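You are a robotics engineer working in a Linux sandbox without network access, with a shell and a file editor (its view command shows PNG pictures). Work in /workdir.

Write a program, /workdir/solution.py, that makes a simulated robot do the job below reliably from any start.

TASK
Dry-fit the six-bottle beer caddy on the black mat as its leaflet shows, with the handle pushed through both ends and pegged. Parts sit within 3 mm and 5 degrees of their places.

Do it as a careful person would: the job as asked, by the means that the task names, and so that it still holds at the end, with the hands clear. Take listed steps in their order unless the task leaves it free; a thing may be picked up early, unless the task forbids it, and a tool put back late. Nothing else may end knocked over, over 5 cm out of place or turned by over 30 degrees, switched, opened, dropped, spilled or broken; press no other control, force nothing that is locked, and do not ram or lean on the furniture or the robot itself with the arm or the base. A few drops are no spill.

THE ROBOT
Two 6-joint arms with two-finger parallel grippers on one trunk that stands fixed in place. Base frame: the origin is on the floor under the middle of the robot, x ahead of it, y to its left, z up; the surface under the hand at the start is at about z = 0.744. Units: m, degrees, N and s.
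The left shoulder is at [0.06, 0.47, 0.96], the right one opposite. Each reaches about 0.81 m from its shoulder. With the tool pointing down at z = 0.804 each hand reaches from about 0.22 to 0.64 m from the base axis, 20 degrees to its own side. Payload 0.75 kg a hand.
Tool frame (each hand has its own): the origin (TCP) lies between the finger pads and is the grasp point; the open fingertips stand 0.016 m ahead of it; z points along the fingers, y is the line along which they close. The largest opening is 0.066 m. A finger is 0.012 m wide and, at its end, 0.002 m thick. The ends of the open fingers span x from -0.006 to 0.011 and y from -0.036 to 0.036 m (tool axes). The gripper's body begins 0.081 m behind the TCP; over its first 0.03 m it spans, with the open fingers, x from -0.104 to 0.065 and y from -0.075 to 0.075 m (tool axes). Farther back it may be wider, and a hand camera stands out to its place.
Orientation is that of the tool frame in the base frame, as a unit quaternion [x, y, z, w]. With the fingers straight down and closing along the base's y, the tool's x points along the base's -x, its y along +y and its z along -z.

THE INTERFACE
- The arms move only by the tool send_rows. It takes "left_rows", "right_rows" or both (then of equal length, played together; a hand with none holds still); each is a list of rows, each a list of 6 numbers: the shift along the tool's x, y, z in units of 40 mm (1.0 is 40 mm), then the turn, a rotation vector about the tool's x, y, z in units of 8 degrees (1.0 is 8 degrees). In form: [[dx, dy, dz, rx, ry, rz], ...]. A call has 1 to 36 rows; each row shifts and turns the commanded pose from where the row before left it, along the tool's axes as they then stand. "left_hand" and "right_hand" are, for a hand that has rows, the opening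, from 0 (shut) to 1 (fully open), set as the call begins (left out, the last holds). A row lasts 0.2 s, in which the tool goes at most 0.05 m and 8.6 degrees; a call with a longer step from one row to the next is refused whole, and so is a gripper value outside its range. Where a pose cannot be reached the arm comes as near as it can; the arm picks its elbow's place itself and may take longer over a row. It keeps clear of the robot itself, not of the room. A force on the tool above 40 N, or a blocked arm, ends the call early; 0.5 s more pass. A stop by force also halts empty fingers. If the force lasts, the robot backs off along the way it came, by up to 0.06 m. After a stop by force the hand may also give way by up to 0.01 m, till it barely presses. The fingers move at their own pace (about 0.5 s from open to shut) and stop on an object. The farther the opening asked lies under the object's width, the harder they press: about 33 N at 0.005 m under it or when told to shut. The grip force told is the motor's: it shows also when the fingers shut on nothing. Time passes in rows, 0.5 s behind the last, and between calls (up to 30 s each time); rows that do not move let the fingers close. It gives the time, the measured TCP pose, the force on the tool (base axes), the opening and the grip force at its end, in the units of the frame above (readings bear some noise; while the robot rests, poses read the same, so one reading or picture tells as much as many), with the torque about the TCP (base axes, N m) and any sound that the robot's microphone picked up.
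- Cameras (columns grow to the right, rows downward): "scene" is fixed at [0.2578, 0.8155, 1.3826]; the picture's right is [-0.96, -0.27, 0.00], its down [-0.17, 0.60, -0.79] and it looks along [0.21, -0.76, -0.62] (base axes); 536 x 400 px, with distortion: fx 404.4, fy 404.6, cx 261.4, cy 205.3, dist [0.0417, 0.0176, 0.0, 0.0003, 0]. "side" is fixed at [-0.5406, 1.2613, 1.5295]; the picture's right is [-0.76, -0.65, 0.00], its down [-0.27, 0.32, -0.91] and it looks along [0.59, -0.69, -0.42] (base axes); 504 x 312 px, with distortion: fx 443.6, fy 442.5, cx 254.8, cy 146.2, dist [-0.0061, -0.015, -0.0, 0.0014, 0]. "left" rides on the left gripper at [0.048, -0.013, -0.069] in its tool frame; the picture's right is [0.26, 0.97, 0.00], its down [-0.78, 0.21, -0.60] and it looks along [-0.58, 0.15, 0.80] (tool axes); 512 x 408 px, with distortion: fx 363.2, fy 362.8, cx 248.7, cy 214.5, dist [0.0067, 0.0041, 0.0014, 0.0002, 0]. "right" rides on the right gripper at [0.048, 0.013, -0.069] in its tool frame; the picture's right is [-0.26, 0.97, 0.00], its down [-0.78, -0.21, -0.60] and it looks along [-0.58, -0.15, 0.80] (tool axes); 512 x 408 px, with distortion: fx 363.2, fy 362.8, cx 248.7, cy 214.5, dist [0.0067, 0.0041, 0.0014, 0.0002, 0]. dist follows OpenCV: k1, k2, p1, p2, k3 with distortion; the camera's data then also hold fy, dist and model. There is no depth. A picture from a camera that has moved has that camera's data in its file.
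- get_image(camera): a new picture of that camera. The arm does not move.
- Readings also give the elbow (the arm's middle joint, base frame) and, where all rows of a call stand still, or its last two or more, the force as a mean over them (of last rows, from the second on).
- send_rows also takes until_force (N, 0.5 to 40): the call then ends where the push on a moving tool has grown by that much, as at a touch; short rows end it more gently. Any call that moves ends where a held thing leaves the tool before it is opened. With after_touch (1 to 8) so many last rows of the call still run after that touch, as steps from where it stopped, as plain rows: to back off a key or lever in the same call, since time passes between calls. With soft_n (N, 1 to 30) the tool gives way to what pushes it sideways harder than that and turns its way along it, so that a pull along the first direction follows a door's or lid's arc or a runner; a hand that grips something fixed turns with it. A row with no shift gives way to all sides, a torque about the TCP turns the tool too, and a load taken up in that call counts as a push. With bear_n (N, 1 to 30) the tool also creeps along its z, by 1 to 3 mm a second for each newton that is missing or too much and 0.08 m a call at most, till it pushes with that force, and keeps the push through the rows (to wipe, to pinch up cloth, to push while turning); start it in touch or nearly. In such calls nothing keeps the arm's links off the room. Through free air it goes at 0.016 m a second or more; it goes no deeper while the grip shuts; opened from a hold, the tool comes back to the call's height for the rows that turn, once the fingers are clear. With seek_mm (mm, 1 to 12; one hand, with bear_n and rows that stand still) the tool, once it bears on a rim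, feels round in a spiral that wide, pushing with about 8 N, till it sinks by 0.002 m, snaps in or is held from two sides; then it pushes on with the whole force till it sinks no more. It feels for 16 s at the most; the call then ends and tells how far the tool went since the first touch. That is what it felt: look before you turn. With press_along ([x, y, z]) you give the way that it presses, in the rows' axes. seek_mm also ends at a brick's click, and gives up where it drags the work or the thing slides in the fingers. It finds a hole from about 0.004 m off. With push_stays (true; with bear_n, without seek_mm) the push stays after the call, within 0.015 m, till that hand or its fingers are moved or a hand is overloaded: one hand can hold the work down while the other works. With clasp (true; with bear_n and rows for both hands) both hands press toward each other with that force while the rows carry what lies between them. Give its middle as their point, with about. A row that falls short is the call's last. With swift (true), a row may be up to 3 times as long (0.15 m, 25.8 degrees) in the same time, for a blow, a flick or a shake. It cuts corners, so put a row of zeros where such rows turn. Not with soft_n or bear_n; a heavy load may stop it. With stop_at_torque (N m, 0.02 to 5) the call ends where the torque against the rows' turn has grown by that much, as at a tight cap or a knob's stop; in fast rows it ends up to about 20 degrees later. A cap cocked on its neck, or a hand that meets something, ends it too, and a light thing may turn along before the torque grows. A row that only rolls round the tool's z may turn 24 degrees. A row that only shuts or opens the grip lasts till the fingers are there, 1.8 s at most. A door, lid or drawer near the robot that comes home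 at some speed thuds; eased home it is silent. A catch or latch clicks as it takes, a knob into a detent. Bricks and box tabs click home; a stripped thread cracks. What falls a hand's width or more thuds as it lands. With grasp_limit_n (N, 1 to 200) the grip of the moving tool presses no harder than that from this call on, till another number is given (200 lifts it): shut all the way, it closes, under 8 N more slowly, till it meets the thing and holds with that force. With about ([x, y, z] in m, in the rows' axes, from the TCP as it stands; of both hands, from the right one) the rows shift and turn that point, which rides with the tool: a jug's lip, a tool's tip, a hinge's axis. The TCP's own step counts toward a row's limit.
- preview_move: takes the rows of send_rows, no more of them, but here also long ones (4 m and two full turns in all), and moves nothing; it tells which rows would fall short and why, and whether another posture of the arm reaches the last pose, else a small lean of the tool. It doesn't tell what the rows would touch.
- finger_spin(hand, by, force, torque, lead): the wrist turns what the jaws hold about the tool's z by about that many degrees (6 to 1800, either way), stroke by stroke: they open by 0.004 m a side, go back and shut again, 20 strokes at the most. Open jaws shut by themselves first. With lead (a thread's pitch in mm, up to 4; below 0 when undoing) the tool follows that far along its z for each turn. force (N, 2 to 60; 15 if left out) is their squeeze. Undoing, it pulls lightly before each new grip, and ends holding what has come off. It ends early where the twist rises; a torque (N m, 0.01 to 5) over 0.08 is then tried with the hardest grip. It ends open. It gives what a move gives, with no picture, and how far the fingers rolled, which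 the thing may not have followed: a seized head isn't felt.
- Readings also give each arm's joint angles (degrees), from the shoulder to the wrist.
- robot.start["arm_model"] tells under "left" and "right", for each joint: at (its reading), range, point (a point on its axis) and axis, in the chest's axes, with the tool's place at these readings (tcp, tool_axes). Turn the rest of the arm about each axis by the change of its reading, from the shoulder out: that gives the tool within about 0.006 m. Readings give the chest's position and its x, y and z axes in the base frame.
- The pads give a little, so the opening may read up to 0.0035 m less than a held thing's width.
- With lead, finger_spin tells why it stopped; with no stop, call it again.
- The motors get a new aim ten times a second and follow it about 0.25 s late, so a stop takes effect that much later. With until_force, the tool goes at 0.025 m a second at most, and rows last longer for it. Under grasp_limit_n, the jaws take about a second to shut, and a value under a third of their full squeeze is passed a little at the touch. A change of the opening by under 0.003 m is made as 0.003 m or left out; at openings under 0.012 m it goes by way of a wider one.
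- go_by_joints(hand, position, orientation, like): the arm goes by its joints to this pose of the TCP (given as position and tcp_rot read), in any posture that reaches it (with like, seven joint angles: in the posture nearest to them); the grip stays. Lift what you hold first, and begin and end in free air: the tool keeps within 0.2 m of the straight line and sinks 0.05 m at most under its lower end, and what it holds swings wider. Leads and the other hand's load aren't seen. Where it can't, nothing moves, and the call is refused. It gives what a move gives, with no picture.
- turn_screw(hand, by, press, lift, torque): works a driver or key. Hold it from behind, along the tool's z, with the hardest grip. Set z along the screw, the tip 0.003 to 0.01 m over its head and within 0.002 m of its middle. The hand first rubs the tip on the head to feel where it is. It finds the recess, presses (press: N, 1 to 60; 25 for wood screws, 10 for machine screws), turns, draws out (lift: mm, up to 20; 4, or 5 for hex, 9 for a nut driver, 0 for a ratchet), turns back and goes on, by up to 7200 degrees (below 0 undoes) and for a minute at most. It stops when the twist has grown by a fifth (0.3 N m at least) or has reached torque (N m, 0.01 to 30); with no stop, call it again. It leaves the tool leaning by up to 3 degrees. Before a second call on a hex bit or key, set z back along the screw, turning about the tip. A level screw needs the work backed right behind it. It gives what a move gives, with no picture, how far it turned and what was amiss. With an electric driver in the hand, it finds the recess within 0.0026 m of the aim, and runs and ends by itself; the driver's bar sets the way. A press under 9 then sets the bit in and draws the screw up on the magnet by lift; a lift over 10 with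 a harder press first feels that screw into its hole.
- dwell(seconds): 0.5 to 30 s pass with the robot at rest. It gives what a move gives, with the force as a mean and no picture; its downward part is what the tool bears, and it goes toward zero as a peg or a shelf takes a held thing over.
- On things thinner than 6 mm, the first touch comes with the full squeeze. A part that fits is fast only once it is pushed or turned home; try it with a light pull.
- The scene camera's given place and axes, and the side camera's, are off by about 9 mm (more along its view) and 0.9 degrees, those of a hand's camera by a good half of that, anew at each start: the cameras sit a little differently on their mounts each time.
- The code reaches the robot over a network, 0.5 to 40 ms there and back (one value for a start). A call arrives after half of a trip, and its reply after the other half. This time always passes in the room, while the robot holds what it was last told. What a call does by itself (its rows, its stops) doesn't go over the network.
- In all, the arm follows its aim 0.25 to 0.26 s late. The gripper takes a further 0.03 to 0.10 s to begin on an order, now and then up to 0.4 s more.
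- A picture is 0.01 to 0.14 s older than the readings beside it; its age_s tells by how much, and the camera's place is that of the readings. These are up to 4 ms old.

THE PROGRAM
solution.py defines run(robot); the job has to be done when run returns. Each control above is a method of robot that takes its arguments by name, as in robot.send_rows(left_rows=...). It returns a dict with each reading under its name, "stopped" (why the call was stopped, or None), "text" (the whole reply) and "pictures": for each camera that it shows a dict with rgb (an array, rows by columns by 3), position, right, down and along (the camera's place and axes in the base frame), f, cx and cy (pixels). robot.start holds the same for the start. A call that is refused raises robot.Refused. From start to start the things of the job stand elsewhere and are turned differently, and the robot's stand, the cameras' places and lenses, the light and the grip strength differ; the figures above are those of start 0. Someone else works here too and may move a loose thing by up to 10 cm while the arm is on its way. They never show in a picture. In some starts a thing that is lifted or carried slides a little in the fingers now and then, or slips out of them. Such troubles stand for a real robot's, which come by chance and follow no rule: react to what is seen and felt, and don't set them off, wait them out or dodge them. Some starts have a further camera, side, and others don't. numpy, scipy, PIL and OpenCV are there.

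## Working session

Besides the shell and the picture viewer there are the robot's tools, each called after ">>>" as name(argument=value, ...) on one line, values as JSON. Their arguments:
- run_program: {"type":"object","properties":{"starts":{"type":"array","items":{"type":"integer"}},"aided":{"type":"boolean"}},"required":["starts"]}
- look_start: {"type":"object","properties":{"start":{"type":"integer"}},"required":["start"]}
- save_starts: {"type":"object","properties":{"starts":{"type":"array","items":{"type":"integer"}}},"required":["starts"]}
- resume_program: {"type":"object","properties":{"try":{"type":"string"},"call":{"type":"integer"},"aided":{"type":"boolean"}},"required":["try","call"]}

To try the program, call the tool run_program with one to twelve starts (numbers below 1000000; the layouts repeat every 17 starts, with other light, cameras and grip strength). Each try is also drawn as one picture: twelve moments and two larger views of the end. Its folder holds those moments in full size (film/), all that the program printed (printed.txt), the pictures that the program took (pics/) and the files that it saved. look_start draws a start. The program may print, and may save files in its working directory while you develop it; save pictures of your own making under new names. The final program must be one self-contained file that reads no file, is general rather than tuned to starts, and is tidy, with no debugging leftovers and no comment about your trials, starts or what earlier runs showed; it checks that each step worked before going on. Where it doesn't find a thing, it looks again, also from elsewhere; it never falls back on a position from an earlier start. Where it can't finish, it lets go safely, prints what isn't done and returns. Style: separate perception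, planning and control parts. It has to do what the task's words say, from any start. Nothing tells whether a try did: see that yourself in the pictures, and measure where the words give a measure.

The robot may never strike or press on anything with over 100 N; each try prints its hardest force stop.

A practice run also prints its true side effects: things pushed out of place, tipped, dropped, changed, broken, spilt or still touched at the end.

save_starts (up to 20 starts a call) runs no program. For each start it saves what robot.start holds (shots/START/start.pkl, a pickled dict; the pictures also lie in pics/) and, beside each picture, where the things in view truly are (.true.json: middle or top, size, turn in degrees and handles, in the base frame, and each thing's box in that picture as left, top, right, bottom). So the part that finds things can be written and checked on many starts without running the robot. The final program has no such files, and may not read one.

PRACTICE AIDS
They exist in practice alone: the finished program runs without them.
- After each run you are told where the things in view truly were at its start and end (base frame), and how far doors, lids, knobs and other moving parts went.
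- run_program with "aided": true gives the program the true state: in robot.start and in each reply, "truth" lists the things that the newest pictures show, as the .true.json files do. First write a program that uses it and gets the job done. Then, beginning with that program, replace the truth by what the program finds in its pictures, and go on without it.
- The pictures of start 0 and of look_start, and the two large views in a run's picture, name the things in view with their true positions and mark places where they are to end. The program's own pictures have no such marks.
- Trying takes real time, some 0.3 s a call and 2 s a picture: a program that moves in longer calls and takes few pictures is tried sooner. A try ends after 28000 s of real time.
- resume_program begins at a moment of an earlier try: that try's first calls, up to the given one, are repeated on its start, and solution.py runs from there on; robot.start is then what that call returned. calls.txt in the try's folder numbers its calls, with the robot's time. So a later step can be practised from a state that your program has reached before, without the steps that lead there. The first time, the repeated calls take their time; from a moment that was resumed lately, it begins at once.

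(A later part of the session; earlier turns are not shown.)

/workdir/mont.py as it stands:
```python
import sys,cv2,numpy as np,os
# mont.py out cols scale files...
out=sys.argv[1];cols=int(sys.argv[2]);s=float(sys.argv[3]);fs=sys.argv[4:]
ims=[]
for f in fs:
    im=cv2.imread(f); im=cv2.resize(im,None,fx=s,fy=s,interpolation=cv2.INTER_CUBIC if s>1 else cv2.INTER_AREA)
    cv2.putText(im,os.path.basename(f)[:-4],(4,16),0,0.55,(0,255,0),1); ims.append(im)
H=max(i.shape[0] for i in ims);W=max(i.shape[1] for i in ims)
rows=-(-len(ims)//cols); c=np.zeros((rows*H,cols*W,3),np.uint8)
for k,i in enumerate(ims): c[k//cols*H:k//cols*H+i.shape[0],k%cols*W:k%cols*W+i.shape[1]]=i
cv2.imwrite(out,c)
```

```bash
cd /workdir && cat src/l_crew.py src/n_job.py
```

```text
# ---------------------------------------------------------------- control: both arms and the cameras

class Crew:
    """Takes pictures and moves the arms, keeping each out of the other's way."""

    RESTS = np.array([20, -22, 108, 0, 80, 20]) * DEG

    def __init__(self, robot, world):
        self.robot, self.world = robot, world
        self.drives = {hand: Drive(robot, world, hand) for hand in world.hands.values()}

    def look(self, name, recent=None):
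        sighting = Sighting(self.world, name, Picture(self.robot.get_image(camera=name)["pictures"][name]))
        sighting.absorb()
        if name in HANDS:
            sighting.review(recent)
        return sighting

    def space(self, hand, opening=None, others=None):
        part = self.world.held(hand)
        return Space(self.world, hand, opening, part and (part, part.value), others=others)

    def sweep(self, hand, tools, opening=None):
        """The room that an arm and its load take in some tool poses."""
        part = self.world.held(hand)
        return ([Space.arm_of(hand, q, opening) for q in hand.linkage.joints(tools)]
                + ([part.shape.boxes.at(tool @ part.value).grown(8 * MM) for tool in tools] if part else []))

    def rest(self, hand):
        if norm(hand.q - self.RESTS) > 0.1:
            space = self.space(hand)
            self.drives[hand].travel(space, space.route(hand.q, self.RESTS))

    def go(self, hand, q, opening=None, further=()):
        """Brings an arm to joint angles. The other, if it is idle, first makes room for that and for further tool poses."""
        other = self.world.other(hand)
        room = self.sweep(hand, np.array([hand.linkage.tool(q), *further]), opening)
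        if not self.world.held(other) and Space.arm_of(other).clearance(Boxes.join(room), 0.02) < 0.01:
            self.rest(other)
        space = self.space(hand, opening and max(opening, hand.opening))
        try:
            corners = space.explore(hand.q, q, space.SAFE, 150)
        except NoWay:
            if not self.world.held(other):
                self.rest(other)
            space = self.space(hand, opening and max(opening, hand.opening))
            corners = space.route(hand.q, q)
        self.drives[hand].travel(space, corners, opening)

    def watching_opening(self, watcher):
        return watcher.opening if self.world.held(watcher) else FULL_OPEN

    def post(self, watcher, question, others=(), used=()):
        """The posture from which an arm answers a question best, clear of further boxes."""
        opening, watcher.opening = watcher.opening, self.watching_opening(watcher)
        try:
            space = self.space(watcher, others=[Space.arm_of(self.world.other(watcher)), *others])
            return Lookout(self.world, watcher, used).best(space, question)[0]
        finally:
            watcher.opening = opening

    def stand(self, watcher, q):
        if norm(watcher.q - q) > DEG or watcher.opening < self.watching_opening(watcher) - 5 * MM:
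            self.go(watcher, q, None if self.world.held(watcher) else FULL_OPEN)

    def ask(self, watcher, question):
        self.stand(watcher, self.post(watcher, question))
        self.look(watcher.name, question.frame)

    def inspect(self, part, used=()):
        """Looks closely, with an idle hand, at where a part is thought to be."""
        at = part.pose @ frame(place=part.shape.middle)
        for watcher in sorted(self.world.idle(), key=lambda hand: norm(hand.linkage.shoulder - at[:3, 3])):
            with suppress(NoWay):
                with doubting(self.world, part):
                    q = self.post(watcher, Question(self.world, part, (part.parent, at, spread(1, np.inf))), used=used)
                self.stand(watcher, q)
                return self.look(watcher.name, part)
        raise NoWay(f"the {part.kind.name} cannot be looked at")


class Search:
    """Makes sure that the loose parts are where they are thought to be, and finds those that are not."""

    def __init__(self, crew, sightings=()):
        self.crew, self.world, self.sightings = crew, crew.world, list(sightings)

    def check(self, part):
        used = []
        while not part.lost and abs(part.sureness) < 1 and len(used) < 3:
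            part.trust = np.maximum(part.trust, 0)
            self.sightings.append(self.crew.inspect(part, used))
            used.append(self.world.cameras[self.sightings[-1].name].pose[:3, 3])
        if part.trust[0] < 1 or part.sureness < 0:
            self.world.lose(part)
        else:
            part.trust = np.maximum(part.trust, 1)

    def sweep(self, unseen):
        views = [(*Lookout(self.world, hand).widest(self.crew.space(hand, FULL_OPEN), unseen), hand) for hand in self.world.idle()]
        _, q, hand = max(views, key=lambda view: view[0])
        self.crew.stand(hand, q)
        return self.crew.look(hand.name)

    def confirm(self, part, pose, trust):
        """Supposes that a lost part is at a pose, and tells whether close looks bear that out."""
        part.reset(pose, spread(1.5, 3 if part.kind is PEG else 1))
        part.lost, part.trust[:] = False, (trust, 0)
        for place in self.world.vacant(part.kind):
            if part.may_slide and self.world.adopt(part, place):  # there the joints tell how it lies along its length
                break
        try:
            self.check(part)
        except NoWay:
            self.world.lose(part)
        if not self.world.possible(part, 5 * MM + self.world.slack(part)):
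            self.world.lose(part)
        return not part.lost

    def hunt(self, part):
        """Follows the best guess until two cameras from different sides bear it out. Tells whether the part is found."""
        if all(sighting.name in HANDS for sighting in self.sightings):
            self.sightings += [self.crew.look(name) for name in self.world.cameras if name not in HANDS]
        near, small = part.pose[:3, 3], part.kind is PEG
        unseen, struck, refuted, used, best = Unseen(self.world, near), 0, [], [], (0, 0, None)
        for _ in range(14):
            for sighting in self.sightings[struck:]:
                unseen.strike(sighting)
                sighting.picture.shed()
            struck = len(self.sightings)
            pose, score, witnesses, deniers = Finder(self.world, self.sightings, refuted, None if small else near).guess(part)
            sights = unit(np.reshape(witnesses, (-1, 3)) - pose[:3, 3])
            if norm(pose[:3, 3] - part.pose[:3, 3]) > 0.03:
                used = []
            if deniers < 2 and np.min(sights @ sights.T, initial=1) < np.cos(15 * DEG):
                if self.confirm(part, pose, small):
                    return True
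            elif deniers < 2 and score > 20 and len(used) < 3:
                best = max(best, (len(witnesses), score, pose), key=lambda guess: guess[:2])
                part.reset(pose, spread(3, 3))
                with suppress(NoWay):
                    self.sightings.append(self.crew.inspect(part, used + witnesses))
                    used.append(self.world.cameras[self.sightings[-1].name].pose[:3, 3])
                    continue
            refuted += [pose[:3, 3]] if score > 20 else []
            self.sightings.append(self.sweep(unseen))
        return best[0] > 0 and self.confirm(part, best[2], small)

    def seek(self, part):
        """A part that has slipped has most likely fallen back to where it rested."""
        last, rest, part.rest = part.pose, part.rest, None
        if rest is None or not self.confirm(part, self.world.bench.pose @ rest, 0):
            part.reset(last, spread(3, 3))
            if not self.hunt(part):
                part.reset(last, spread(3, 3))
        part.sought = part.lost

    def run(self, parts):
        self.world.searching = True
        try:
            for part in parts:
                self.check(part)
            for part in sorted(parts, key=lambda each: -each.shape.radius):
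                if part.lost:
                    self.seek(part)
        finally:
            self.world.searching = False


# ---------------------------------------------------------------- control: the whole job

def first_look(robot):
    """Finds the bench; if the first pictures do not show it, from higher up."""
    start = robot.start
    for _ in range(4):
        support, world, sightings = first_sight(start)
        if support > 0.42:
            return world, sightings
        rows = [[0, 0, -0.4, 0, 0, 0.5]] * 2 + [[0] * 6]
        start = robot.send_rows(left_rows=rows, right_rows=rows)
        start["pictures"] = {name: robot.get_image(camera=name)["pictures"][name] for name in robot.start["pictures"]}
    raise Trouble("the kit was not found")


class Job:
    """Follows the leaflet, and mends what goes wrong on the way."""

    TRIES = 14
    ASKEW = 3.7 * DEG  # the turn of the floor on the mat that brings the far slots within reach

    def __init__(self, robot):
        self.world, self.sightings = first_look(robot)
        self.crew = Crew(robot, self.world)

    def persist(self, step, *arguments):
        upset = False
        for _ in range(self.TRIES):
            try:
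                if upset:
                    self.recover()
                return step(*arguments)
            except Exception as trouble:  # whatever has gone wrong, the hands must not be left holding something
                print("Trouble:", trouble)
                upset = not isinstance(trouble, NoWay)
        raise Trouble("too many tries have failed")

    def recover(self):
        """Opens the fingers that hold nothing, and looks at the caddy and at what is held."""
        for hand, drive in self.crew.drives.items():
            if drive.shut and not self.world.held(hand):
                drive.grip(hand.opening + SPARE)
        self.world.floor.disturb(spread((1, 1, 0), (0, 0, 0.5)))
        for hand in self.world.hands.values():
            part = self.world.held(hand)
            if part:
                part.disturb(Handling.SLIDE * 3, hand.pose @ frame(place=PAD))
                self.crew.look(hand.name, part)
        for hand in self.world.idle():
            question = Question(self.world, self.world.floor, (self.world.mat, self.world.floor.pose, spread(2, 0.7)))
            if question.doubt() > 2:
                self.crew.ask(hand, question)

    def take_stock(self, parts):
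        sightings, self.sightings = self.sightings, []
        Search(self.crew, sightings).run(parts)

    def survey(self):
        for sighting in self.sightings:
            if sighting.name in HANDS:
                sighting.review()
        self.take_stock(self.world.parts())

    def set_floor(self):
        world = self.world
        side = 1 if world.bench.pose[1, 3] > 0.04 else -1
        for _ in range(4):
            self.take_stock([world.floor])
            if world.floor.lost:
                raise Trouble("the floor was not found")
            target = world.mat.pose @ shift(x=-MM) @ frame(rz(side * self.ASKEW)) @ ON_MAT
            if world.floor.pose[:3, 0] @ target[:3, 0] < 0:
                world.floor.relabel(FLOOR.twins[1])
            ends = np.outer([1, -1], [0.125, 0, 0])
            misses = norm((apply(world.floor.pose, ends) - apply(target, ends))[:, :2])
            if misses.max() < 1.8 * MM:
                return
            for hand, miss in zip(("right", "left"), misses):
                if miss > 1.5 * MM:
                    Handling(self.crew, world.floor).drag(world.hands[hand], target)

    def begun(self, kind, place):
        """The part that is in a place already, or in a hand."""
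        return next((part for part in self.world.parts(kind) if isinstance(part.parent, Hand) or part.place is place), None)

    def choose(self, kind, failed):
        """The part to take next: first one that is in the way, and rather not one that has others on it or has failed."""
        def cost(part):
            others = Boxes.join([TABLE, *[each.boxes for each in self.world.loose() if each is not part and not each.lost]])
            buried = part.shape.boxes.at(moved(part.pose, 25 * MM * EZ)).clearance(others, 0) < 0
            in_the_way = part.boxes.clearance(CADDY.at(self.world.floor.pose), 0) < 0
            return not in_the_way, failed.count(part) + 1.5 * buried

        parts = [part for part in self.world.loose(kind) if not part.lost]
        if not parts:
            raise Trouble(f"no {kind.name} was found")
        return min(parts, key=cost)

    def fill(self, kind, fittings, place, failed):
        world = self.world
        if kind is PEG:
            self.fill(HANDLE, handle_fittings, *HANDLE.places, [])
        if not self.begun(kind, place):
            self.take_stock([part for part in world.loose() if not (part.lost and part.sought and part.kind is not kind)])
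            for part in world.loose(kind):
                world.adopt(part, place)
        part = self.begun(kind, place) or self.choose(kind, failed)
        if part.place is None:
            for hand in world.hands.values():
                if world.held(hand) not in (None, part):
                    self.crew.rest(hand)
            handling = Handling(self.crew, part)
            try:
                handling.run(fittings, place)
            except NoWay:
                failed.append(part)
                part.trust[:] = 0
                if failed.count(part) % 3 == 0 and isinstance(part.parent, Hand):
                    handling.put_down()
                raise
        Search(self.crew).check(part)
        if not world.adopt(part, place):
            raise Trouble(f"the {kind.name} does not sit in its place")

    def inspect(self, handle):
        """Looks at the caddy from both ends, and tells how far the handle lies from the middle."""
        Handling(self.crew, handle).jostle()
        for hand in self.world.idle():
            ends = handle.pose @ frame(place=np.outer([1, -1], MORTISE * MM * EX))
            end = min(ends, key=lambda each: norm(each[:3, 3] - hand.linkage.shoulder))
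            self.crew.ask(hand, Question(self.world, handle, (self.world.floor, end, spread((0.3, 1, 1), np.inf))))
        return abs(self.world.misfit(handle, *HANDLE.places)[0][0])

    def centre(self):
        """The pegs leave the handle some play; it is set in the middle of that."""
        handle = self.world.parts(HANDLE)[0]
        for again in (True, True, False):
            if handle.place is None:
                Handling(self.crew, handle).run(handle_fittings, *HANDLE.places)
            if self.inspect(handle) < 1.3 * MM or not again:
                return
            handle.attach(self.world.bench)
            handle.place = None

    def let_go(self):
        for hand in self.world.hands.values():
            if self.world.held(hand):
                Handling(self.crew, self.world.held(hand)).put_down()
        for hand in self.world.hands.values():
            self.crew.rest(hand)

    def steps(self):
        return [(self.survey,), (self.set_floor,),
                *[(self.fill, kind, fittings, kind.places[k], []) for kind, fittings, numbers in STEPS for k in numbers],
                (self.centre,)]

    def report(self):
        faults = [f"one {part.kind.name} is not fitted" for part in self.world.parts() if part.place is None]
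        for part in self.world.fitted():
            distance, angle = norm(self.world.misfit(part, part.place, part.shape.middle)[0].reshape(2, 3))
            if distance > 3 * MM or angle > 5 * DEG + np.pi / len(part.kind.twins) * (part.kind is PEG):
                faults.append(f"one {part.kind.name} sits {distance / MM:.1f} mm and {angle / DEG:.1f} degrees off")
        print("Not done: " + "; ".join(faults) if faults else "The caddy is assembled.")

    def run(self):
        try:
            for step in self.steps():
                self.persist(*step)
        except Trouble as trouble:
            print("Giving up:", trouble)
        with suppress(Trouble):
            self.persist(self.let_go)
        self.report()


def run(robot):
    try:
        job = Job(robot)
    except Trouble as trouble:
        print("Nothing is done:", trouble)
    else:
        job.run()
```

```bash
cd /workdir && cat src/d_belief.py
```

```text
# ---------------------------------------------------------------- perception: what is believed, and how surely

def spread(place, turn):
    """Standard deviations of a small step from those of its shift (mm) and turn (degrees)."""
    return np.r_[np.broadcast_to(place, 3) * MM, np.broadcast_to(turn, 3) * DEG]


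class Belief:
    """One Kalman filter over the errors of everything that is estimated."""

    def __init__(self):
        self.cov = np.zeros((0, 0))
        self.members = []

    def add(self, member, deviations):
        first = len(self.cov)
        self.cov = np.pad(self.cov, (0, len(deviations)))
        slot = slice(first, len(self.cov))
        self.cov[slot, slot] = np.diag(np.square(deviations))
        self.members.append(member)
        return slot

    def correct(self, step):
        for member in self.members:
            member.correct(step[member.slot])

    def save(self):
        return self.cov.copy(), [member.value.copy() for member in self.members]

    def restore(self, saved):
        self.cov = saved[0].copy()
        for member, value in zip(self.members, saved[1]):
            member.value = value.copy()

    def gain(self, rows, weights):
        """The columns that the rows touch, and the matrix that turns their weighted sum into a correction."""
        used = np.flatnonzero(np.any(rows != 0, 0))
        info = (rows[:, used].T * weights) @ rows[:, used]
        return used, info, self.cov[:, used] @ np.linalg.inv(np.eye(len(used)) + info @ self.cov[np.ix_(used, used)])

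    def narrowed(self, rows, weights):
        """The covariance after measurements with these rows and weights."""
        used, info, gain = self.gain(rows, weights)
        cov = self.cov - gain @ info @ self.cov[used]
        return (cov + cov.T) / 2

    def measure(self, rows, misses, deviations):
        weights = 1 / np.square(deviations)
        used, _, gain = self.gain(rows, weights)
        self.correct(gain @ (rows[:, used].T @ (weights * misses)))
        self.cov = self.narrowed(rows, weights)


class Lens:
    """The errors of a camera's focal length (as a share) and of its centre (pixels)."""

    def __init__(self, belief):
        self.value = np.zeros(3)
        self.slot = belief.add(self, [0.008, 2.0, 2.0])

    def correct(self, step):
        self.value = self.value + step


class Frame:
    """Something rigid. Its value is its pose in its parent's axes."""

    def __init__(self, belief, parent, value, deviations):
        self.belief, self.parent, self.value = belief, parent, value
        self.slot = belief.add(self, deviations)

    def correct(self, step):
        self.value = self.value @ twist(step)

    @property
    def pose(self):
        return self.value if self.parent is None else self.parent.pose @ self.value

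    def motion(self):
        """How each error moves this frame: rows of shift and turn about the base's origin."""
        out = np.zeros((6, len(self.belief.cov))) if self.parent is None else self.parent.motion()
        out[:, self.slot] = adjoint(self.pose)
        return out

    def against(self, other, at):
        """How each error moves this frame against another, in the axes of the pose 'at'."""
        return adjoint(inv(at)) @ (self.motion() - other.motion())

    def doubt(self, other, at=None):
        """Standard deviations of this frame's place and turn against another."""
        rows = self.against(other, self.pose if at is None else at)
        return np.sqrt(np.abs(np.sum(rows @ self.belief.cov * rows, 1)))

    def attach(self, parent):
        """From now on this frame moves with another parent."""
        change = np.eye(len(self.belief.cov))
        change[self.slot] = self.against(parent, self.pose)
        self.belief.cov = change @ self.belief.cov @ change.T
        self.parent, self.value = parent, inv(parent.pose) @ self.pose

    def relabel(self, turn):
        """Gives the frame other axes."""
        change = np.eye(len(self.belief.cov))
        change[self.slot, self.slot] = adjoint(inv(turn))
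        self.belief.cov, self.value = change @ self.belief.cov @ change.T, self.value @ turn

    def disturb(self, deviations, at=None):
        """Adds doubt, given in the axes of the pose 'at'."""
        carry = np.eye(6) if at is None else adjoint(inv(self.pose) @ at)
        self.belief.cov[self.slot, self.slot] += carry * np.square(deviations) @ carry.T

    def reset(self, pose, deviations):
        """Forgets what was known: the frame is at about this pose."""
        self.value = inv(self.parent.pose) @ pose
        self.belief.cov[self.slot] = self.belief.cov[:, self.slot] = 0
        self.disturb(deviations)

    def constrain(self, other, at, misses, deviations):
        """Takes in that this frame has to move by the misses against another, where the deviation is finite."""
        known = np.isfinite(deviations)
        self.belief.measure(self.against(other, at)[known], np.asarray(misses)[known], deviations[known])


class Body(Frame):
    """A solid in the scene. A part also has a kind."""

    rest = None  # its pose on the bench in its rack, or when it was last taken up
    bored = 0.0  # for the handle: how far pictures have borne out which of its faces have the bores

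    def __init__(self, belief, parent, value, deviations, shape, kind=None):
        super().__init__(belief, parent, value, deviations)
        self.shape, self.kind = shape, kind
        self.lost = self.sought = False
        self.trust = np.zeros(2)  # how far pictures have lately borne out its pose, and its place along its length; 1 is enough
        self.place = None  # where it belongs, in the floor's axes, once it is fitted

    @property
    def root(self):
        """The frame with which this one stands or moves."""
        if self.kind is FLOOR or isinstance(self.parent, Hand):
            return self
        return self.parent

    @property
    def boxes(self):
        return self.shape.boxes.at(self.pose)

    @property
    def may_slide(self):
        return self.kind is HANDLE or (self.place is None and self.shape.radius > 0.1)

    @property
    def sureness(self):
        return self.trust.min() if self.may_slide else self.trust[0]

    @property
    def rolled(self):
        """Whether pictures show the bores on the other two faces."""
        return self.bored < -0.5

    def confine(self):
        """The joints keep a fitted part near its place."""
        off = local(self.place, self.value[:3, 3])
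        off = off * [self.kind not in SLIDING, 1, off[2] < 0]
        self.value = moved(self.value, self.place[:3, :3] @ (np.clip(off, -1.8 * MM, 1.8 * MM) - off))

    def play(self):
        """How a part may have shifted unseen, and the pose in whose axes that is told."""
        if isinstance(self.parent, Hand):
            return spread((6, 0.7, 6), (1.3, 6, 1.3)), self.parent.pose @ frame(place=PAD)
        if self.place is not None and self.kind is not FLOOR:
            return spread((5 if self.kind in SLIDING else 1.5, 1, 3), (7 if self.kind is LONG else 2.5, 1, 0.7)), self.pose
        along, lean = 8 if self.kind is FLOOR else max(200 * self.shape.radius, 8), 3 if self.kind in BOARDS else 0.3
        return spread((along, 8, 0.5), (lean, 0.3, 4)), frame(rz(heading(self.pose)), self.pose[:3, 3])


class Hand(Frame):
    """A tool frame. Its value is a wobble on top of the joints' readings, offsets and give under load."""

    WOBBLE, PLAY = spread(0.7, 0.12), np.array([0.12, 0.15, 0.15, 0.25, 0.25, 0.25]) * DEG

    class Joints:
        def __init__(self, belief, linkage):
            self.belief, self.linkage, self.value = belief, linkage, np.zeros(18)
            self.slot = belief.add(self, np.r_[np.array([0.8, 1.0, 1.2, 2, 2, 2]) * DEG, Hand.PLAY,
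                                               np.array([0, 0.1, 0.15, 0.5, 0.5, 0.5]) * DEG])
            self.read = np.zeros(6)

        def correct(self, step):
            self.value = self.value + step

        def mix(self, read):
            return np.hstack([np.eye(6), np.eye(6), np.diag(self.linkage.loads(read))])

        def true(self, read):
            return read + self.mix(read) @ self.value

        def state(self):
            key = (self.read.tobytes(), self.value.tobytes())
            if getattr(self, "key", None) != key:
                q = self.true(self.read)
                self.key, self.known = key, (q, self.linkage.tool(q), self.linkage.screws(q) @ self.mix(self.read))
            return self.known

        @property
        def pose(self):
            return self.state()[1]

        def motion(self):
            out = np.zeros((6, len(self.belief.cov)))
            out[:, self.slot] = self.state()[2]
            return out

    def __init__(self, belief, name):
        self.name, self.linkage = name, Linkage(name)
        super().__init__(belief, Hand.Joints(belief, self.linkage), np.eye(4), self.WOBBLE)
        self.opening = FULL_OPEN

    @property
    def q(self):
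        """The joint angles that the arm truly has."""
        return self.parent.state()[0]

    def reading_for(self, q):
        """What the joints read when the tool is truly where the angles q put it."""
        q = self.linkage.joints(self.linkage.tool(q) @ inv(self.value))
        return q - (self.parent.true(q) - q)

    def follow(self, reply):
        """Takes in a reading; the tool's pose tells the joint angles more finely than they are given."""
        read = np.delete(reply[self.name + "_joint angles"], 2) * DEG
        tool = self.linkage.tool(read)
        told = frame(Rotation.from_quat(reply[self.name + "_tcp_rot"]).as_matrix(), reply[self.name + "_position"])
        rows = np.vstack([adjoint(inv(tool)) @ self.linkage.screws(read) / spread(0.06, 0.035)[:, None], np.eye(6) / (0.03 * DEG)])
        read = read + np.linalg.lstsq(rows, np.r_[gap(tool, told) / spread(0.06, 0.035), np.zeros(6)], rcond=None)[0]
        self.opening = max(reply[self.name + "_gripper_width"], 0)
        self.move(read)

    def move(self, read):
        """The farther the arm moves, the less its old wobble tells."""
        kept = np.exp(-max(norm(read - self.parent.read) - 0.15 * DEG, 0) / 0.6)
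        self.parent.read = read
        play = np.arange(6, 12) + self.parent.slot.start
        index, cov = np.r_[play, self.slot], self.belief.cov
        cov[index] *= kept
        cov[:, index] *= kept
        cov[index, index] += (1 - kept ** 2) * np.r_[self.PLAY, self.WOBBLE] ** 2
        self.parent.value[6:12] *= kept
        self.value = blend(np.eye(4), self.value, kept)

    def boxes(self):
        return Boxes.join([self.linkage.hand(self.opening).at(self.pose), self.linkage.links(self.q)])

    def fingers(self):
        return [(shape, self.pose @ shift(y=side * self.opening / 2)) for side, shape in FINGERS.items()]


class Camera(Frame):
    def __init__(self, belief, parent, value):
        super().__init__(belief, parent, value, spread((6, 6, 10), 0.7) if parent is None else spread((3, 3, 8), 0.55))
        self.lens = Lens(belief)


class World:
    """The robot, the bench and the parts, as far as they are known."""

    def __init__(self, start):
        self.belief = Belief()
        self.hands = {name: Hand(self.belief, name) for name in HANDS}
        self.follow(start)
        self.cameras, self.pictures = {}, {name: Picture(data) for name, data in start["pictures"].items()}
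        for name, picture in self.pictures.items():
            hand = self.hands.get(name)
            self.cameras[name] = Camera(self.belief, hand, inv(hand.pose) @ picture.told if hand else picture.told)
        self.bench, self.bodies, self.searching = None, [], False

    def follow(self, reply):
        for hand in self.hands.values():
            hand.follow(reply)

    def furnish(self, bench):
        """Expects the racks, and the parts in them, on a bench at about this pose."""
        self.bench = Frame(self.belief, None, bench, spread((10, 10, 3), (0.15, 0.15, 1)))
        self.mat = Body(self.belief, self.bench, shift(x=0.7 * MM), spread((0.7, 0.7, 0.2), (0.02, 0.02, 0.2)), MAT)
        self.bodies = [Body(self.belief, self.bench, np.eye(4), spread((1, 1, 0.3), 0.05), shape) for shape in RACKS]
        self.bodies.append(self.mat)
        for kind, pose, play in RACKED:
            part = Body(self.belief, self.bench, pose, spread(0.3, 0.2), kind.shape, kind)
            part.disturb(spread((*play[:2], 0), (0, 0, play[2])))
            part.rest = pose if kind in BOARDS else None
            self.bodies.append(part)
        for _ in PEG.places:
            self.bodies.append(Body(self.belief, self.bench, np.eye(4), spread(1, 1), PEG.shape, PEG))
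            self.bodies[-1].lost = True
        self.floor = self.parts(FLOOR)[0]
        self.floor.place = np.eye(4)

    def parts(self, kind=None):
        return [body for body in self.bodies if body.kind and kind in (None, body.kind)]

    def fitted(self, kind=None):
        return [part for part in self.parts(kind) if part.place is not None]

    def loose(self, kind=None):
        return [part for part in self.parts(kind) if part.place is None and part.parent is self.bench]

    def vacant(self, kind):
        return [place for place in kind.places if not any(part.place is place for part in self.parts(kind))]

    def misfit(self, part, place, point=(0, 0, 0)):
        """The step from a place to a part, taken at a point of the part, and the twin of the part that is nearest."""
        errors = inv(self.floor.pose @ place) @ part.pose @ part.kind.twins
        nearest = np.argmin(norm(rotvec(errors)))
        return np.r_[apply(errors[nearest], point) - point, rotvec(errors[nearest])], part.kind.twins[nearest]

    def adopt(self, part, place):
        """Counts a part as fitted if it sits in a place, and otherwise as loose. The joints hold it along and across."""
        step, twin = self.misfit(part, place)
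        along, pitch = {HANDLE: (3.5, 2.5), PEG: (20, 10)}.get(part.kind, (5, 2.5))
        sits = not part.lost and np.all(np.abs(step) < spread((along, 3.5, 2.8), (10, pitch, 10)))
        if part.place is not None and not sits:
            part.trust[:] = 0
        part.attach(self.floor if sits else self.bench)
        part.place = place if sits else None
        if sits:
            part.relabel(twin)
        return sits

    def lose(self, part):
        part.attach(self.bench)
        part.lost, part.place, part.trust[:], part.bored = True, np.eye(4) if part is self.floor else None, 0, 0.0

    def present(self):
        return [body for body in self.bodies if not body.lost]

    def family(self, body):
        return [each for each in self.present() if body in (each, each.parent)]

    def held(self, hand):
        return next((body for body in self.bodies if body.parent is hand), None)

    def other(self, hand):
        return next(each for each in self.hands.values() if each is not hand)

    def idle(self):
        return [hand for hand in self.hands.values() if not self.held(hand)]

    def possible(self, part, leeway):
        """Whether a part can be where it is thought to be, without sinking into its joints or into other things."""
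        if part is self.floor or isinstance(part.parent, Hand):
            return True
        if part.place is not None:
            return part.value[2, 3] > part.place[2, 3] - 2.8 * MM
        others = [each.boxes for each in self.present() if each is not part]
        return part.shape.core.at(part.pose).clearance(Boxes.join([TABLE.at(self.bench.pose), *others]), 0) > -leeway

    def slack(self, body):
        """How much room a body is given beyond its outline."""
        return 4 * MM if body.kind is PEG and body.parent is self.bench else 0.0
```

```bash
cd /workdir && ls runs/058_start191/ov | sed -n 60,90p; python3 mont.py v/a.png 3 1.0 runs/058_start191/ov/0279_*.jpg runs/058_start191/ov/0281_*.jpg runs/058_start191/ov/0284_*.jpg runs/058_start191/ov/0291_*.jpg runs/058_start191/ov/0297_*.jpg runs/058_start191/ov/0300_*.jpg
```

```text
0203_right.jpg
0205_regain.jpg
0205_right.jpg
0207_regain.jpg
0207_right.jpg
0208_right.jpg
0210_right.jpg
0213_right.jpg
0215_right.jpg
0220_right.jpg
0222_right.jpg
0225_right.jpg
0230_right.jpg
0233_right.jpg
0236_left.jpg
0238_left.jpg
0244_right.jpg
0246_right.jpg
0254_left.jpg
0256_left.jpg
0258_left.jpg
0261_left.jpg
0263_left.jpg
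0265_left.jpg
0273_right.jpg
0275_right.jpg
0279_right.jpg
0281_right.jpg
0284_right.jpg
0291_left.jpg
0291_regain.jpg
```

View /workdir/v/a.png

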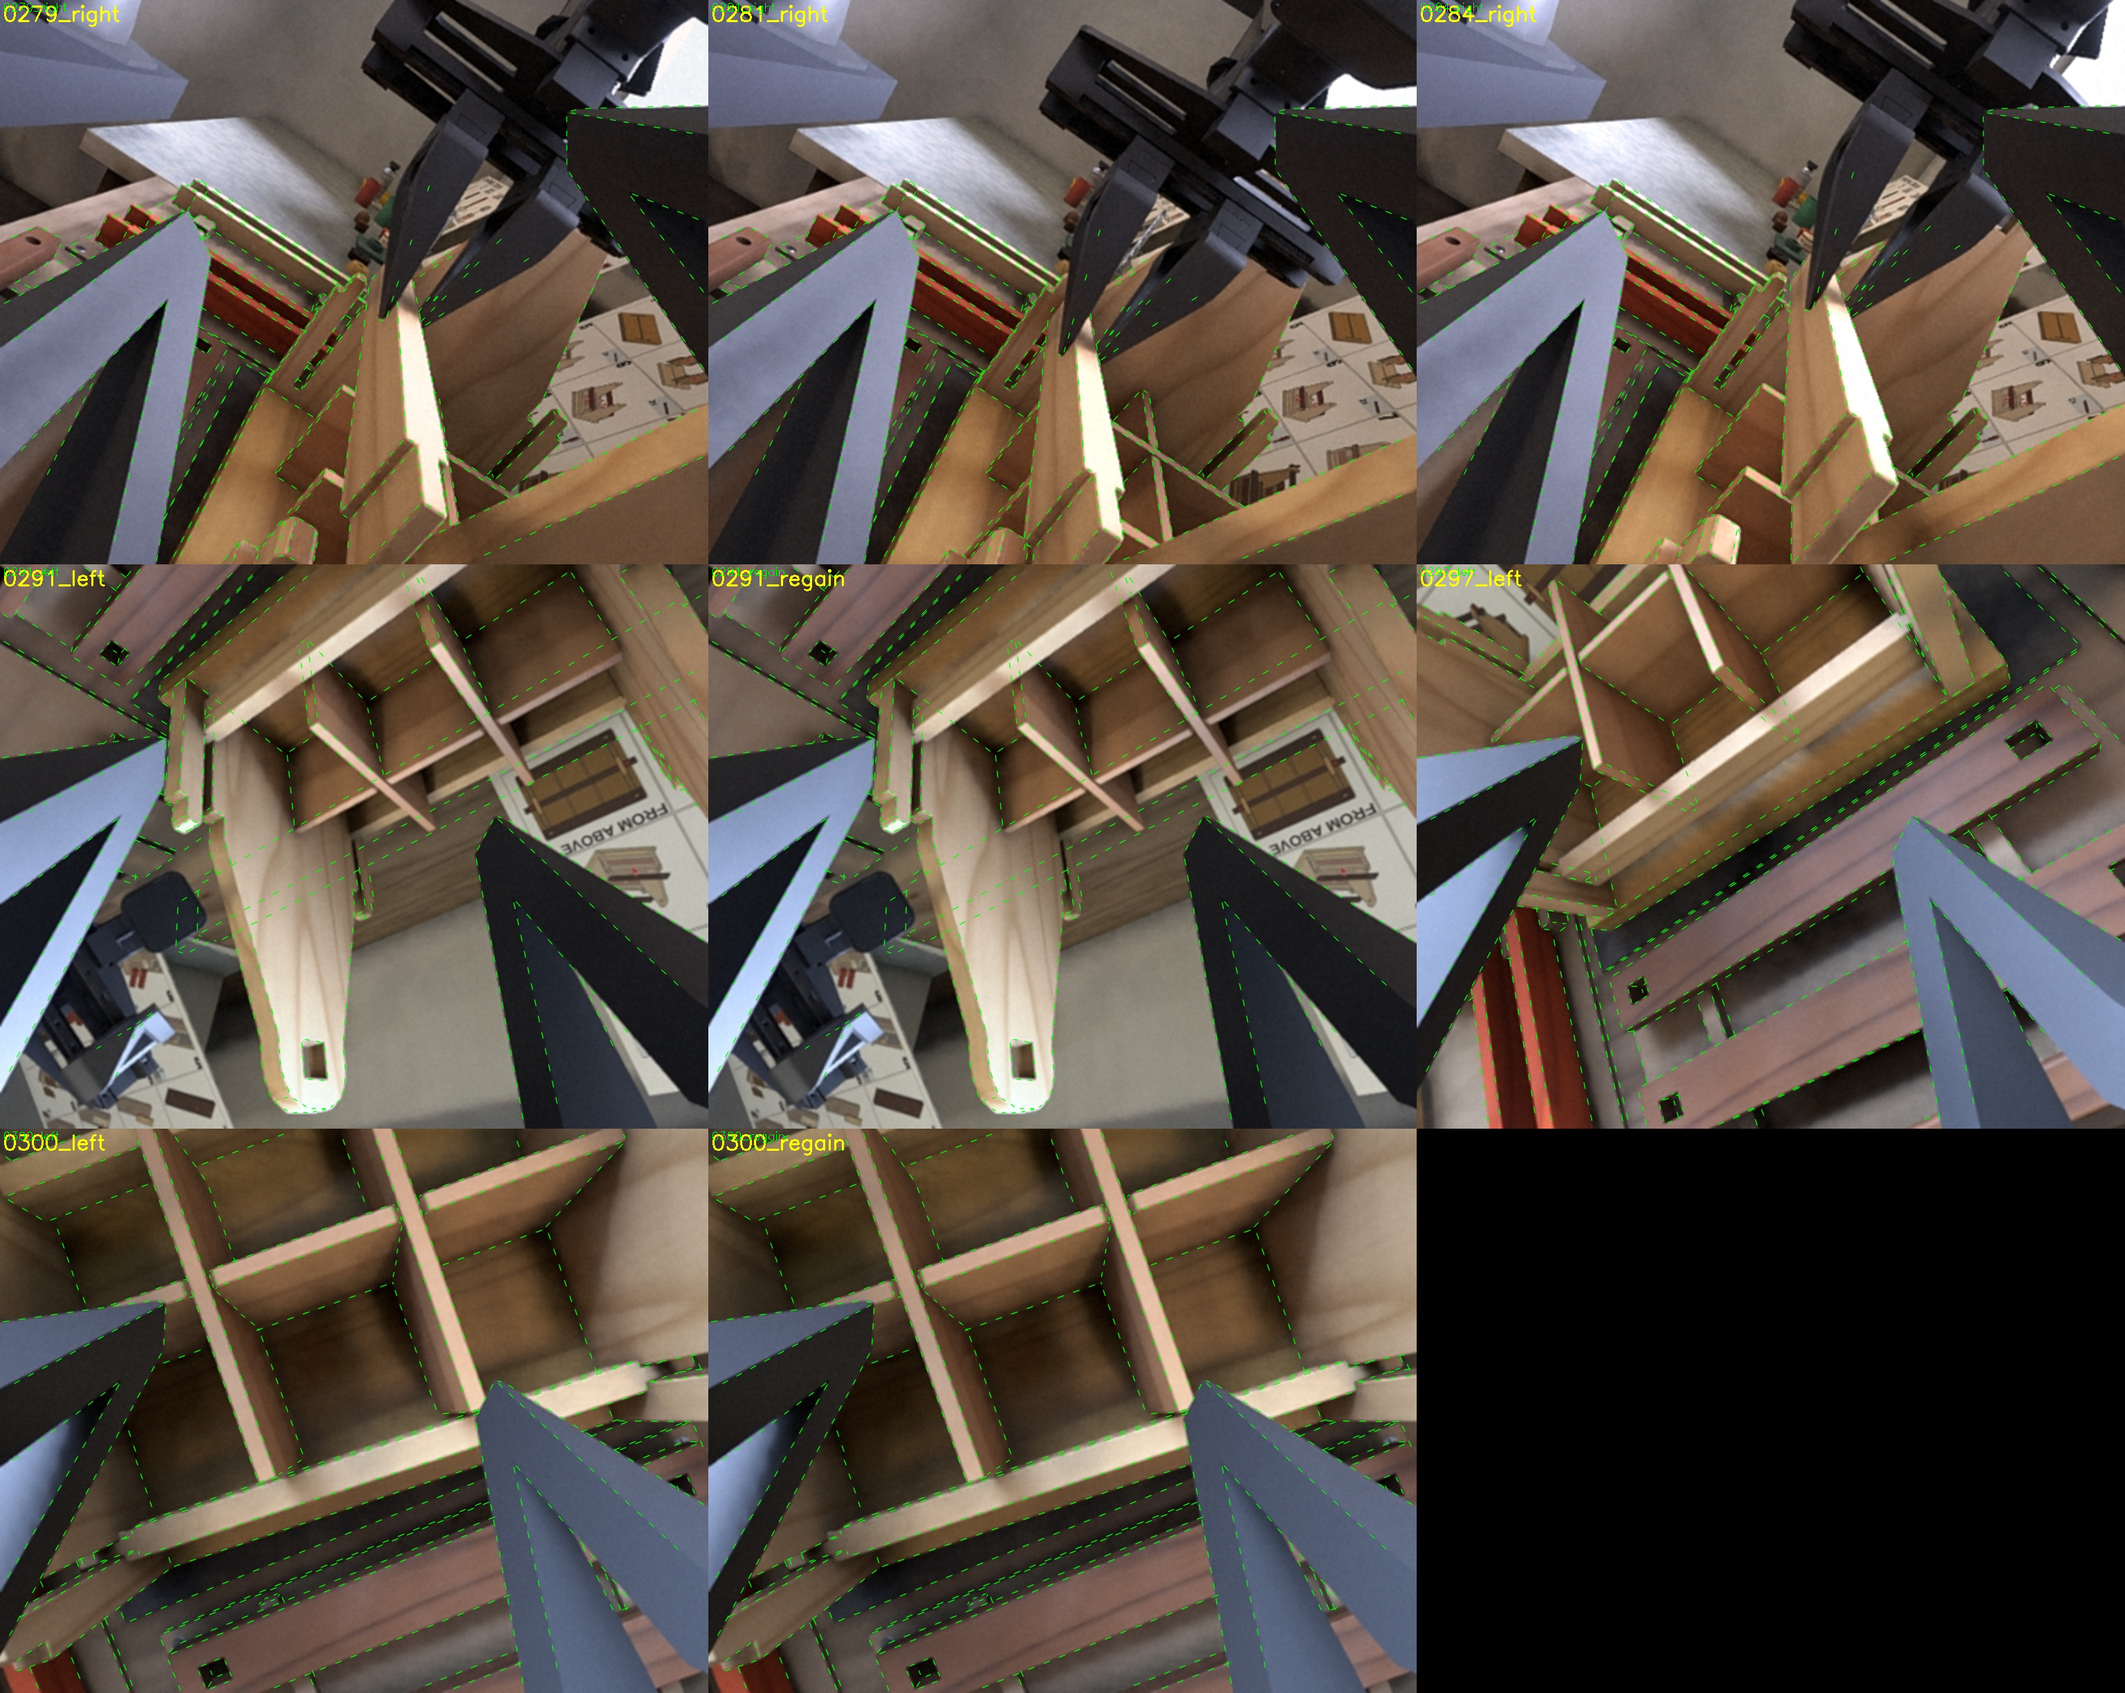

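```bash
cd /workdir && cat src/k_drive.py; grep -n "err" dev/trace.py
```

```text
# ---------------------------------------------------------------- control: moving the soft arms

class Lead:
    """How far each joint's command has to run ahead of the joint, learnt as the arm moves.

    Its terms: friction against the joint's way, sag under the arm's weight and under the load, a bias, and a local rest."""

    LOCAL = np.array([0.05, 0.15, 0.15, 0.12, 0.12, 0.1]) * DEG
    NOISE = np.array([0.06, 0.12, 0.15, 0.08, 0.15, 0.08]) * DEG

    def __init__(self, linkage):
        self.linkage = linkage
        self.value = np.array([[0.15, 0, 0, 0], [0.81, -0.1, -0.25, -0.27], [0.4, -0.05, -0.3, -0.09],
                               [0.13, -0.69, -1.5, 0], [0.12, -0.25, -1, -0.1], [0.1, 0, -1.5, 0]]) * DEG
        doubt = np.array([[0.07, 0, 0, 0.08], [0.2, 0.04, 0.15, 0.2], [0.15, 0.06, 0.2, 0.2],
                          [0.07, 0.3, 1, 0.15], [0.07, 0.25, 0.7, 0.15], [0.07, 0, 1, 0.15]]) * DEG
        self.value = np.c_[self.value, np.zeros(6)]
        self.cov = np.array([np.diag(np.square(row)) for row in np.c_[doubt, self.LOCAL]])
        self.way, self.q = np.zeros(6), np.zeros(6)
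        self.load = (0.0, np.zeros(3))  # its weight, and its centre in the tool's axes

    def kept(self, q):
        return np.exp(-norm(q - self.q) / 0.7)

    def terms(self, q, way):
        centre = apply(self.linkage.tool(q), self.load[1])
        load = -self.load[0] * np.r_[EZ, np.cross(centre, EZ)] @ self.linkage.screws(q)
        return np.c_[way, self.linkage.loads(q), load, np.ones(6), np.full(6, self.kept(q))]

    def at(self, q, way):
        return np.sum(self.terms(q, way) * self.value, 1)

    def learn(self, q, way, lead, joints):
        kept, self.q = self.kept(q), q
        self.value[:, -1] *= kept
        self.cov[:, -1] *= kept
        self.cov[:, :, -1] *= kept
        self.cov[:, -1, -1] += (1 - kept ** 2) * self.LOCAL ** 2
        for j, terms in zip(np.flatnonzero(joints), self.terms(q, way)[joints]):
            gain = self.cov[j] @ terms / (terms @ self.cov[j] @ terms + self.NOISE[j] ** 2)
            self.value[j] += gain * np.clip(lead[j] - terms @ self.value[j], -0.7 * DEG, 0.7 * DEG)
            self.cov[j] -= np.outer(gain, terms @ self.cov[j])

    def insist(self, lags):
        """Joints that have stuck get more lead."""
        self.value[:, -1] += np.clip(0.7 * lags, -0.3 * DEG, 0.3 * DEG)


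class Drive:
    """Moves one arm so that its tool truly gets to where it is sent."""

    def __init__(self, robot, world, hand):
        self.robot, self.world, self.hand, self.linkage = robot, world, hand, hand.linkage
        self.lead = Lead(hand.linkage)
        self.aim = self.linkage.tool(hand.parent.read)
        self.shut = False
        self.drift = np.inf  # how many calls ago the commanded pose was set outright

    def sync(self):
        """Sets the commanded pose outright, since rows only tell changes to it."""
        read = self.hand.parent.read
        if np.isinf(self.drift):
            self.lead.way = np.zeros(6)
            self.aim = self.linkage.tool(read + self.lead.at(read, self.lead.way))
        with suppress(self.robot.Refused):
            reply = self.robot.go_by_joints(hand=self.hand.name, position=self.aim[:3, 3].tolist(),
                                            orientation=Rotation.from_matrix(self.aim[:3, :3]).as_quat().tolist(),
                                            like=np.insert(read / DEG, 2, 0).tolist())
            self.world.follow(reply)
            self.drift = np.inf if reply["stopped"] else 0

    def send(self, aims, opening=None, **options):
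        """Plays rows through commanded poses."""
        rows = []
        for aim in aims:
            step = gap(self.aim, aim)
            count = int(max(norm(step[:3]) / 0.049, norm(step[3:]) / (8.5 * DEG))) + 1
            for k in range(count):
                pose = blend(self.aim, aim, 1 / (count - k))
                rows.append((gap(self.aim, pose) / spread(40, 8)).tolist())
                self.aim = pose
        if opening is not None:
            self.shut = opening == 0
            options[self.hand.name + "_hand"] = float(np.clip(opening / FULL_OPEN, 0, 1))
        for first in range(0, len(rows), 36):
            reply = self.robot.send_rows(**{self.hand.name + "_rows": rows[first:first + 36]}, **options)
            self.world.follow(reply)
            self.drift += 1
            stopped = reply["stopped"] or ("out of reach" in reply["text"] and "a row was out of reach")
            if reply["stopped"]:
                self.world.floor.disturb(spread((6, 6, 0), (0, 0, 2.5)))
            if stopped:
                self.drift = np.inf
                self.sync()
            for hand in self.world.hands.values():
                part = self.world.held(hand)
                if part and hand.opening < EMPTY:
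                    self.world.lose(part)
                    raise Trouble(f"the {part.kind.name} slipped out of the {hand.name} hand")
            if stopped:
                raise Trouble(f"the {self.hand.name} arm was stopped: {stopped}")

    def play(self, path, opening=None, free=True):
        """Leads the joints through true angles, one set for each row."""
        part = self.world.held(self.hand)
        self.lead.load = (part.kind.weight, apply(part.value, part.kind.centre)) if part and part.kind is not FLOOR else (0.0, np.zeros(3))
        begin = last = self.hand.parent.read
        command, way, aims = self.linkage.joints(self.aim), self.lead.way, []
        travelled = np.zeros(6)
        for q in path:
            read = self.hand.reading_for(q)
            moving = np.abs(read - last) > np.where(np.sign(read - last) == way, 0.02, 0.06) * DEG
            turned = moving & (np.sign(read - last) != way)
            travelled = np.where(turned, 0, travelled) + np.abs(read - last) * moving
            way, last = np.where(moving, np.sign(read - last), way), np.where(moving, read, last)
            command = np.where(moving, read + self.lead.at(read, way), command)
            aims.append(self.linkage.tool(command))
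        self.lead.way = way
        self.send(aims, opening)
        read = self.hand.parent.read
        if free and np.isfinite(self.drift):
            asked, stuck = travelled > 0.04 * DEG, np.abs(read - begin) < 0.04 * DEG
            self.lead.learn(read, way, command - read, asked & ~stuck)
            self.lead.insist(np.where(asked & stuck, last - read, 0))

    def travel(self, space, corners, opening=None):
        """Goes through free air along a route."""
        if np.isinf(self.drift) or (self.drift > (30 if space.load else 5) and space.clearance(self.hand.q) >= 0.6 * space.SAFE):
            self.sync()
        self.play(space.paced(corners), opening)
        self.expect(gap(self.hand.pose, self.linkage.tool(corners[-1])), 30 * MM)

    def expect(self, miss, limit):
        """A hand that is farther than the limit from where it was sent is no longer commanded as it is thought to be."""
        if norm(miss[:3]) > limit:
            self.drift = np.inf
            raise Trouble(f"the {self.hand.name} hand is not where it was sent")

    def glide(self, poses, pace=8 * MM, opening=None, free=True):
        """Goes in straight lines through tool poses, by so much in each row."""
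        line, last = [], self.hand.pose
        for pose in poses:
            step = gap(last, pose)
            count = int(max(norm(step[:3]), norm(step[3:]) * 0.2) / pace) + 1
            line += [blend(last, pose, (k + 1) / count) for k in range(count)]
            last = pose
        self.play(self.linkage.joints(np.array(line + line[-1:])), opening, free)

    def settle(self, pose, at, tolerance, tries=4):
        """Trims the tool to a pose, within a tolerance at the pose 'at'. Shoulder and elbow turn back only if they must."""
        for left in range(tries, -1, -1):
            miss = gap(np.eye(4), inv(at) @ pose @ inv(self.hand.pose) @ at) / tolerance
            self.expect(miss * tolerance, (14 if left else 9) * MM)
            if np.abs(miss).max() < 1 or not left:
                return
            rows = adjoint(inv(at)) @ self.linkage.screws(self.hand.q) / tolerance[:, None]
            choices = []
            for stiff in ((), (1,), (2,), (1, 2)):
                ease = np.where(np.isin(np.arange(6), stiff), 1e-4, 0.7) * DEG
                step = np.linalg.solve(rows.T @ rows + np.diag(ease ** -2), rows.T @ miss)
                back = (step * self.lead.way < -0.01 * DEG)[1:3]
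                choices.append((np.abs(rows @ step - miss).max() + 0.6 * back.sum(), step))
            self.play([self.linkage.joints(self.hand.pose) + min(choices, key=lambda choice: choice[0])[1]] * 2)

    def relax(self):
        """Takes the command back to where the arm is, so that it presses on nothing."""
        read, self.lead.way = self.hand.parent.read, np.zeros(6)
        self.send([self.linkage.tool(read + self.lead.at(read, self.lead.way))] * 2)

    def grip(self, opening):
        self.send([self.aim], opening)

    def clasp(self, squeeze):
        self.send([self.aim], 0, grasp_limit_n=squeeze)
        if squeeze < FULL_SQUEEZE:  # the fingers shut more slowly
            self.send([self.aim] * 5)
52:    n=d.hand.name;r=STATE['rec'].last;e='' if pose is None else 'err %s %.1f'%(((d.hand.pose[:3,3]-pose[:3,3])/MM).round(1),norm(gap(pose,d.hand.pose)[3:])/DEG)
```

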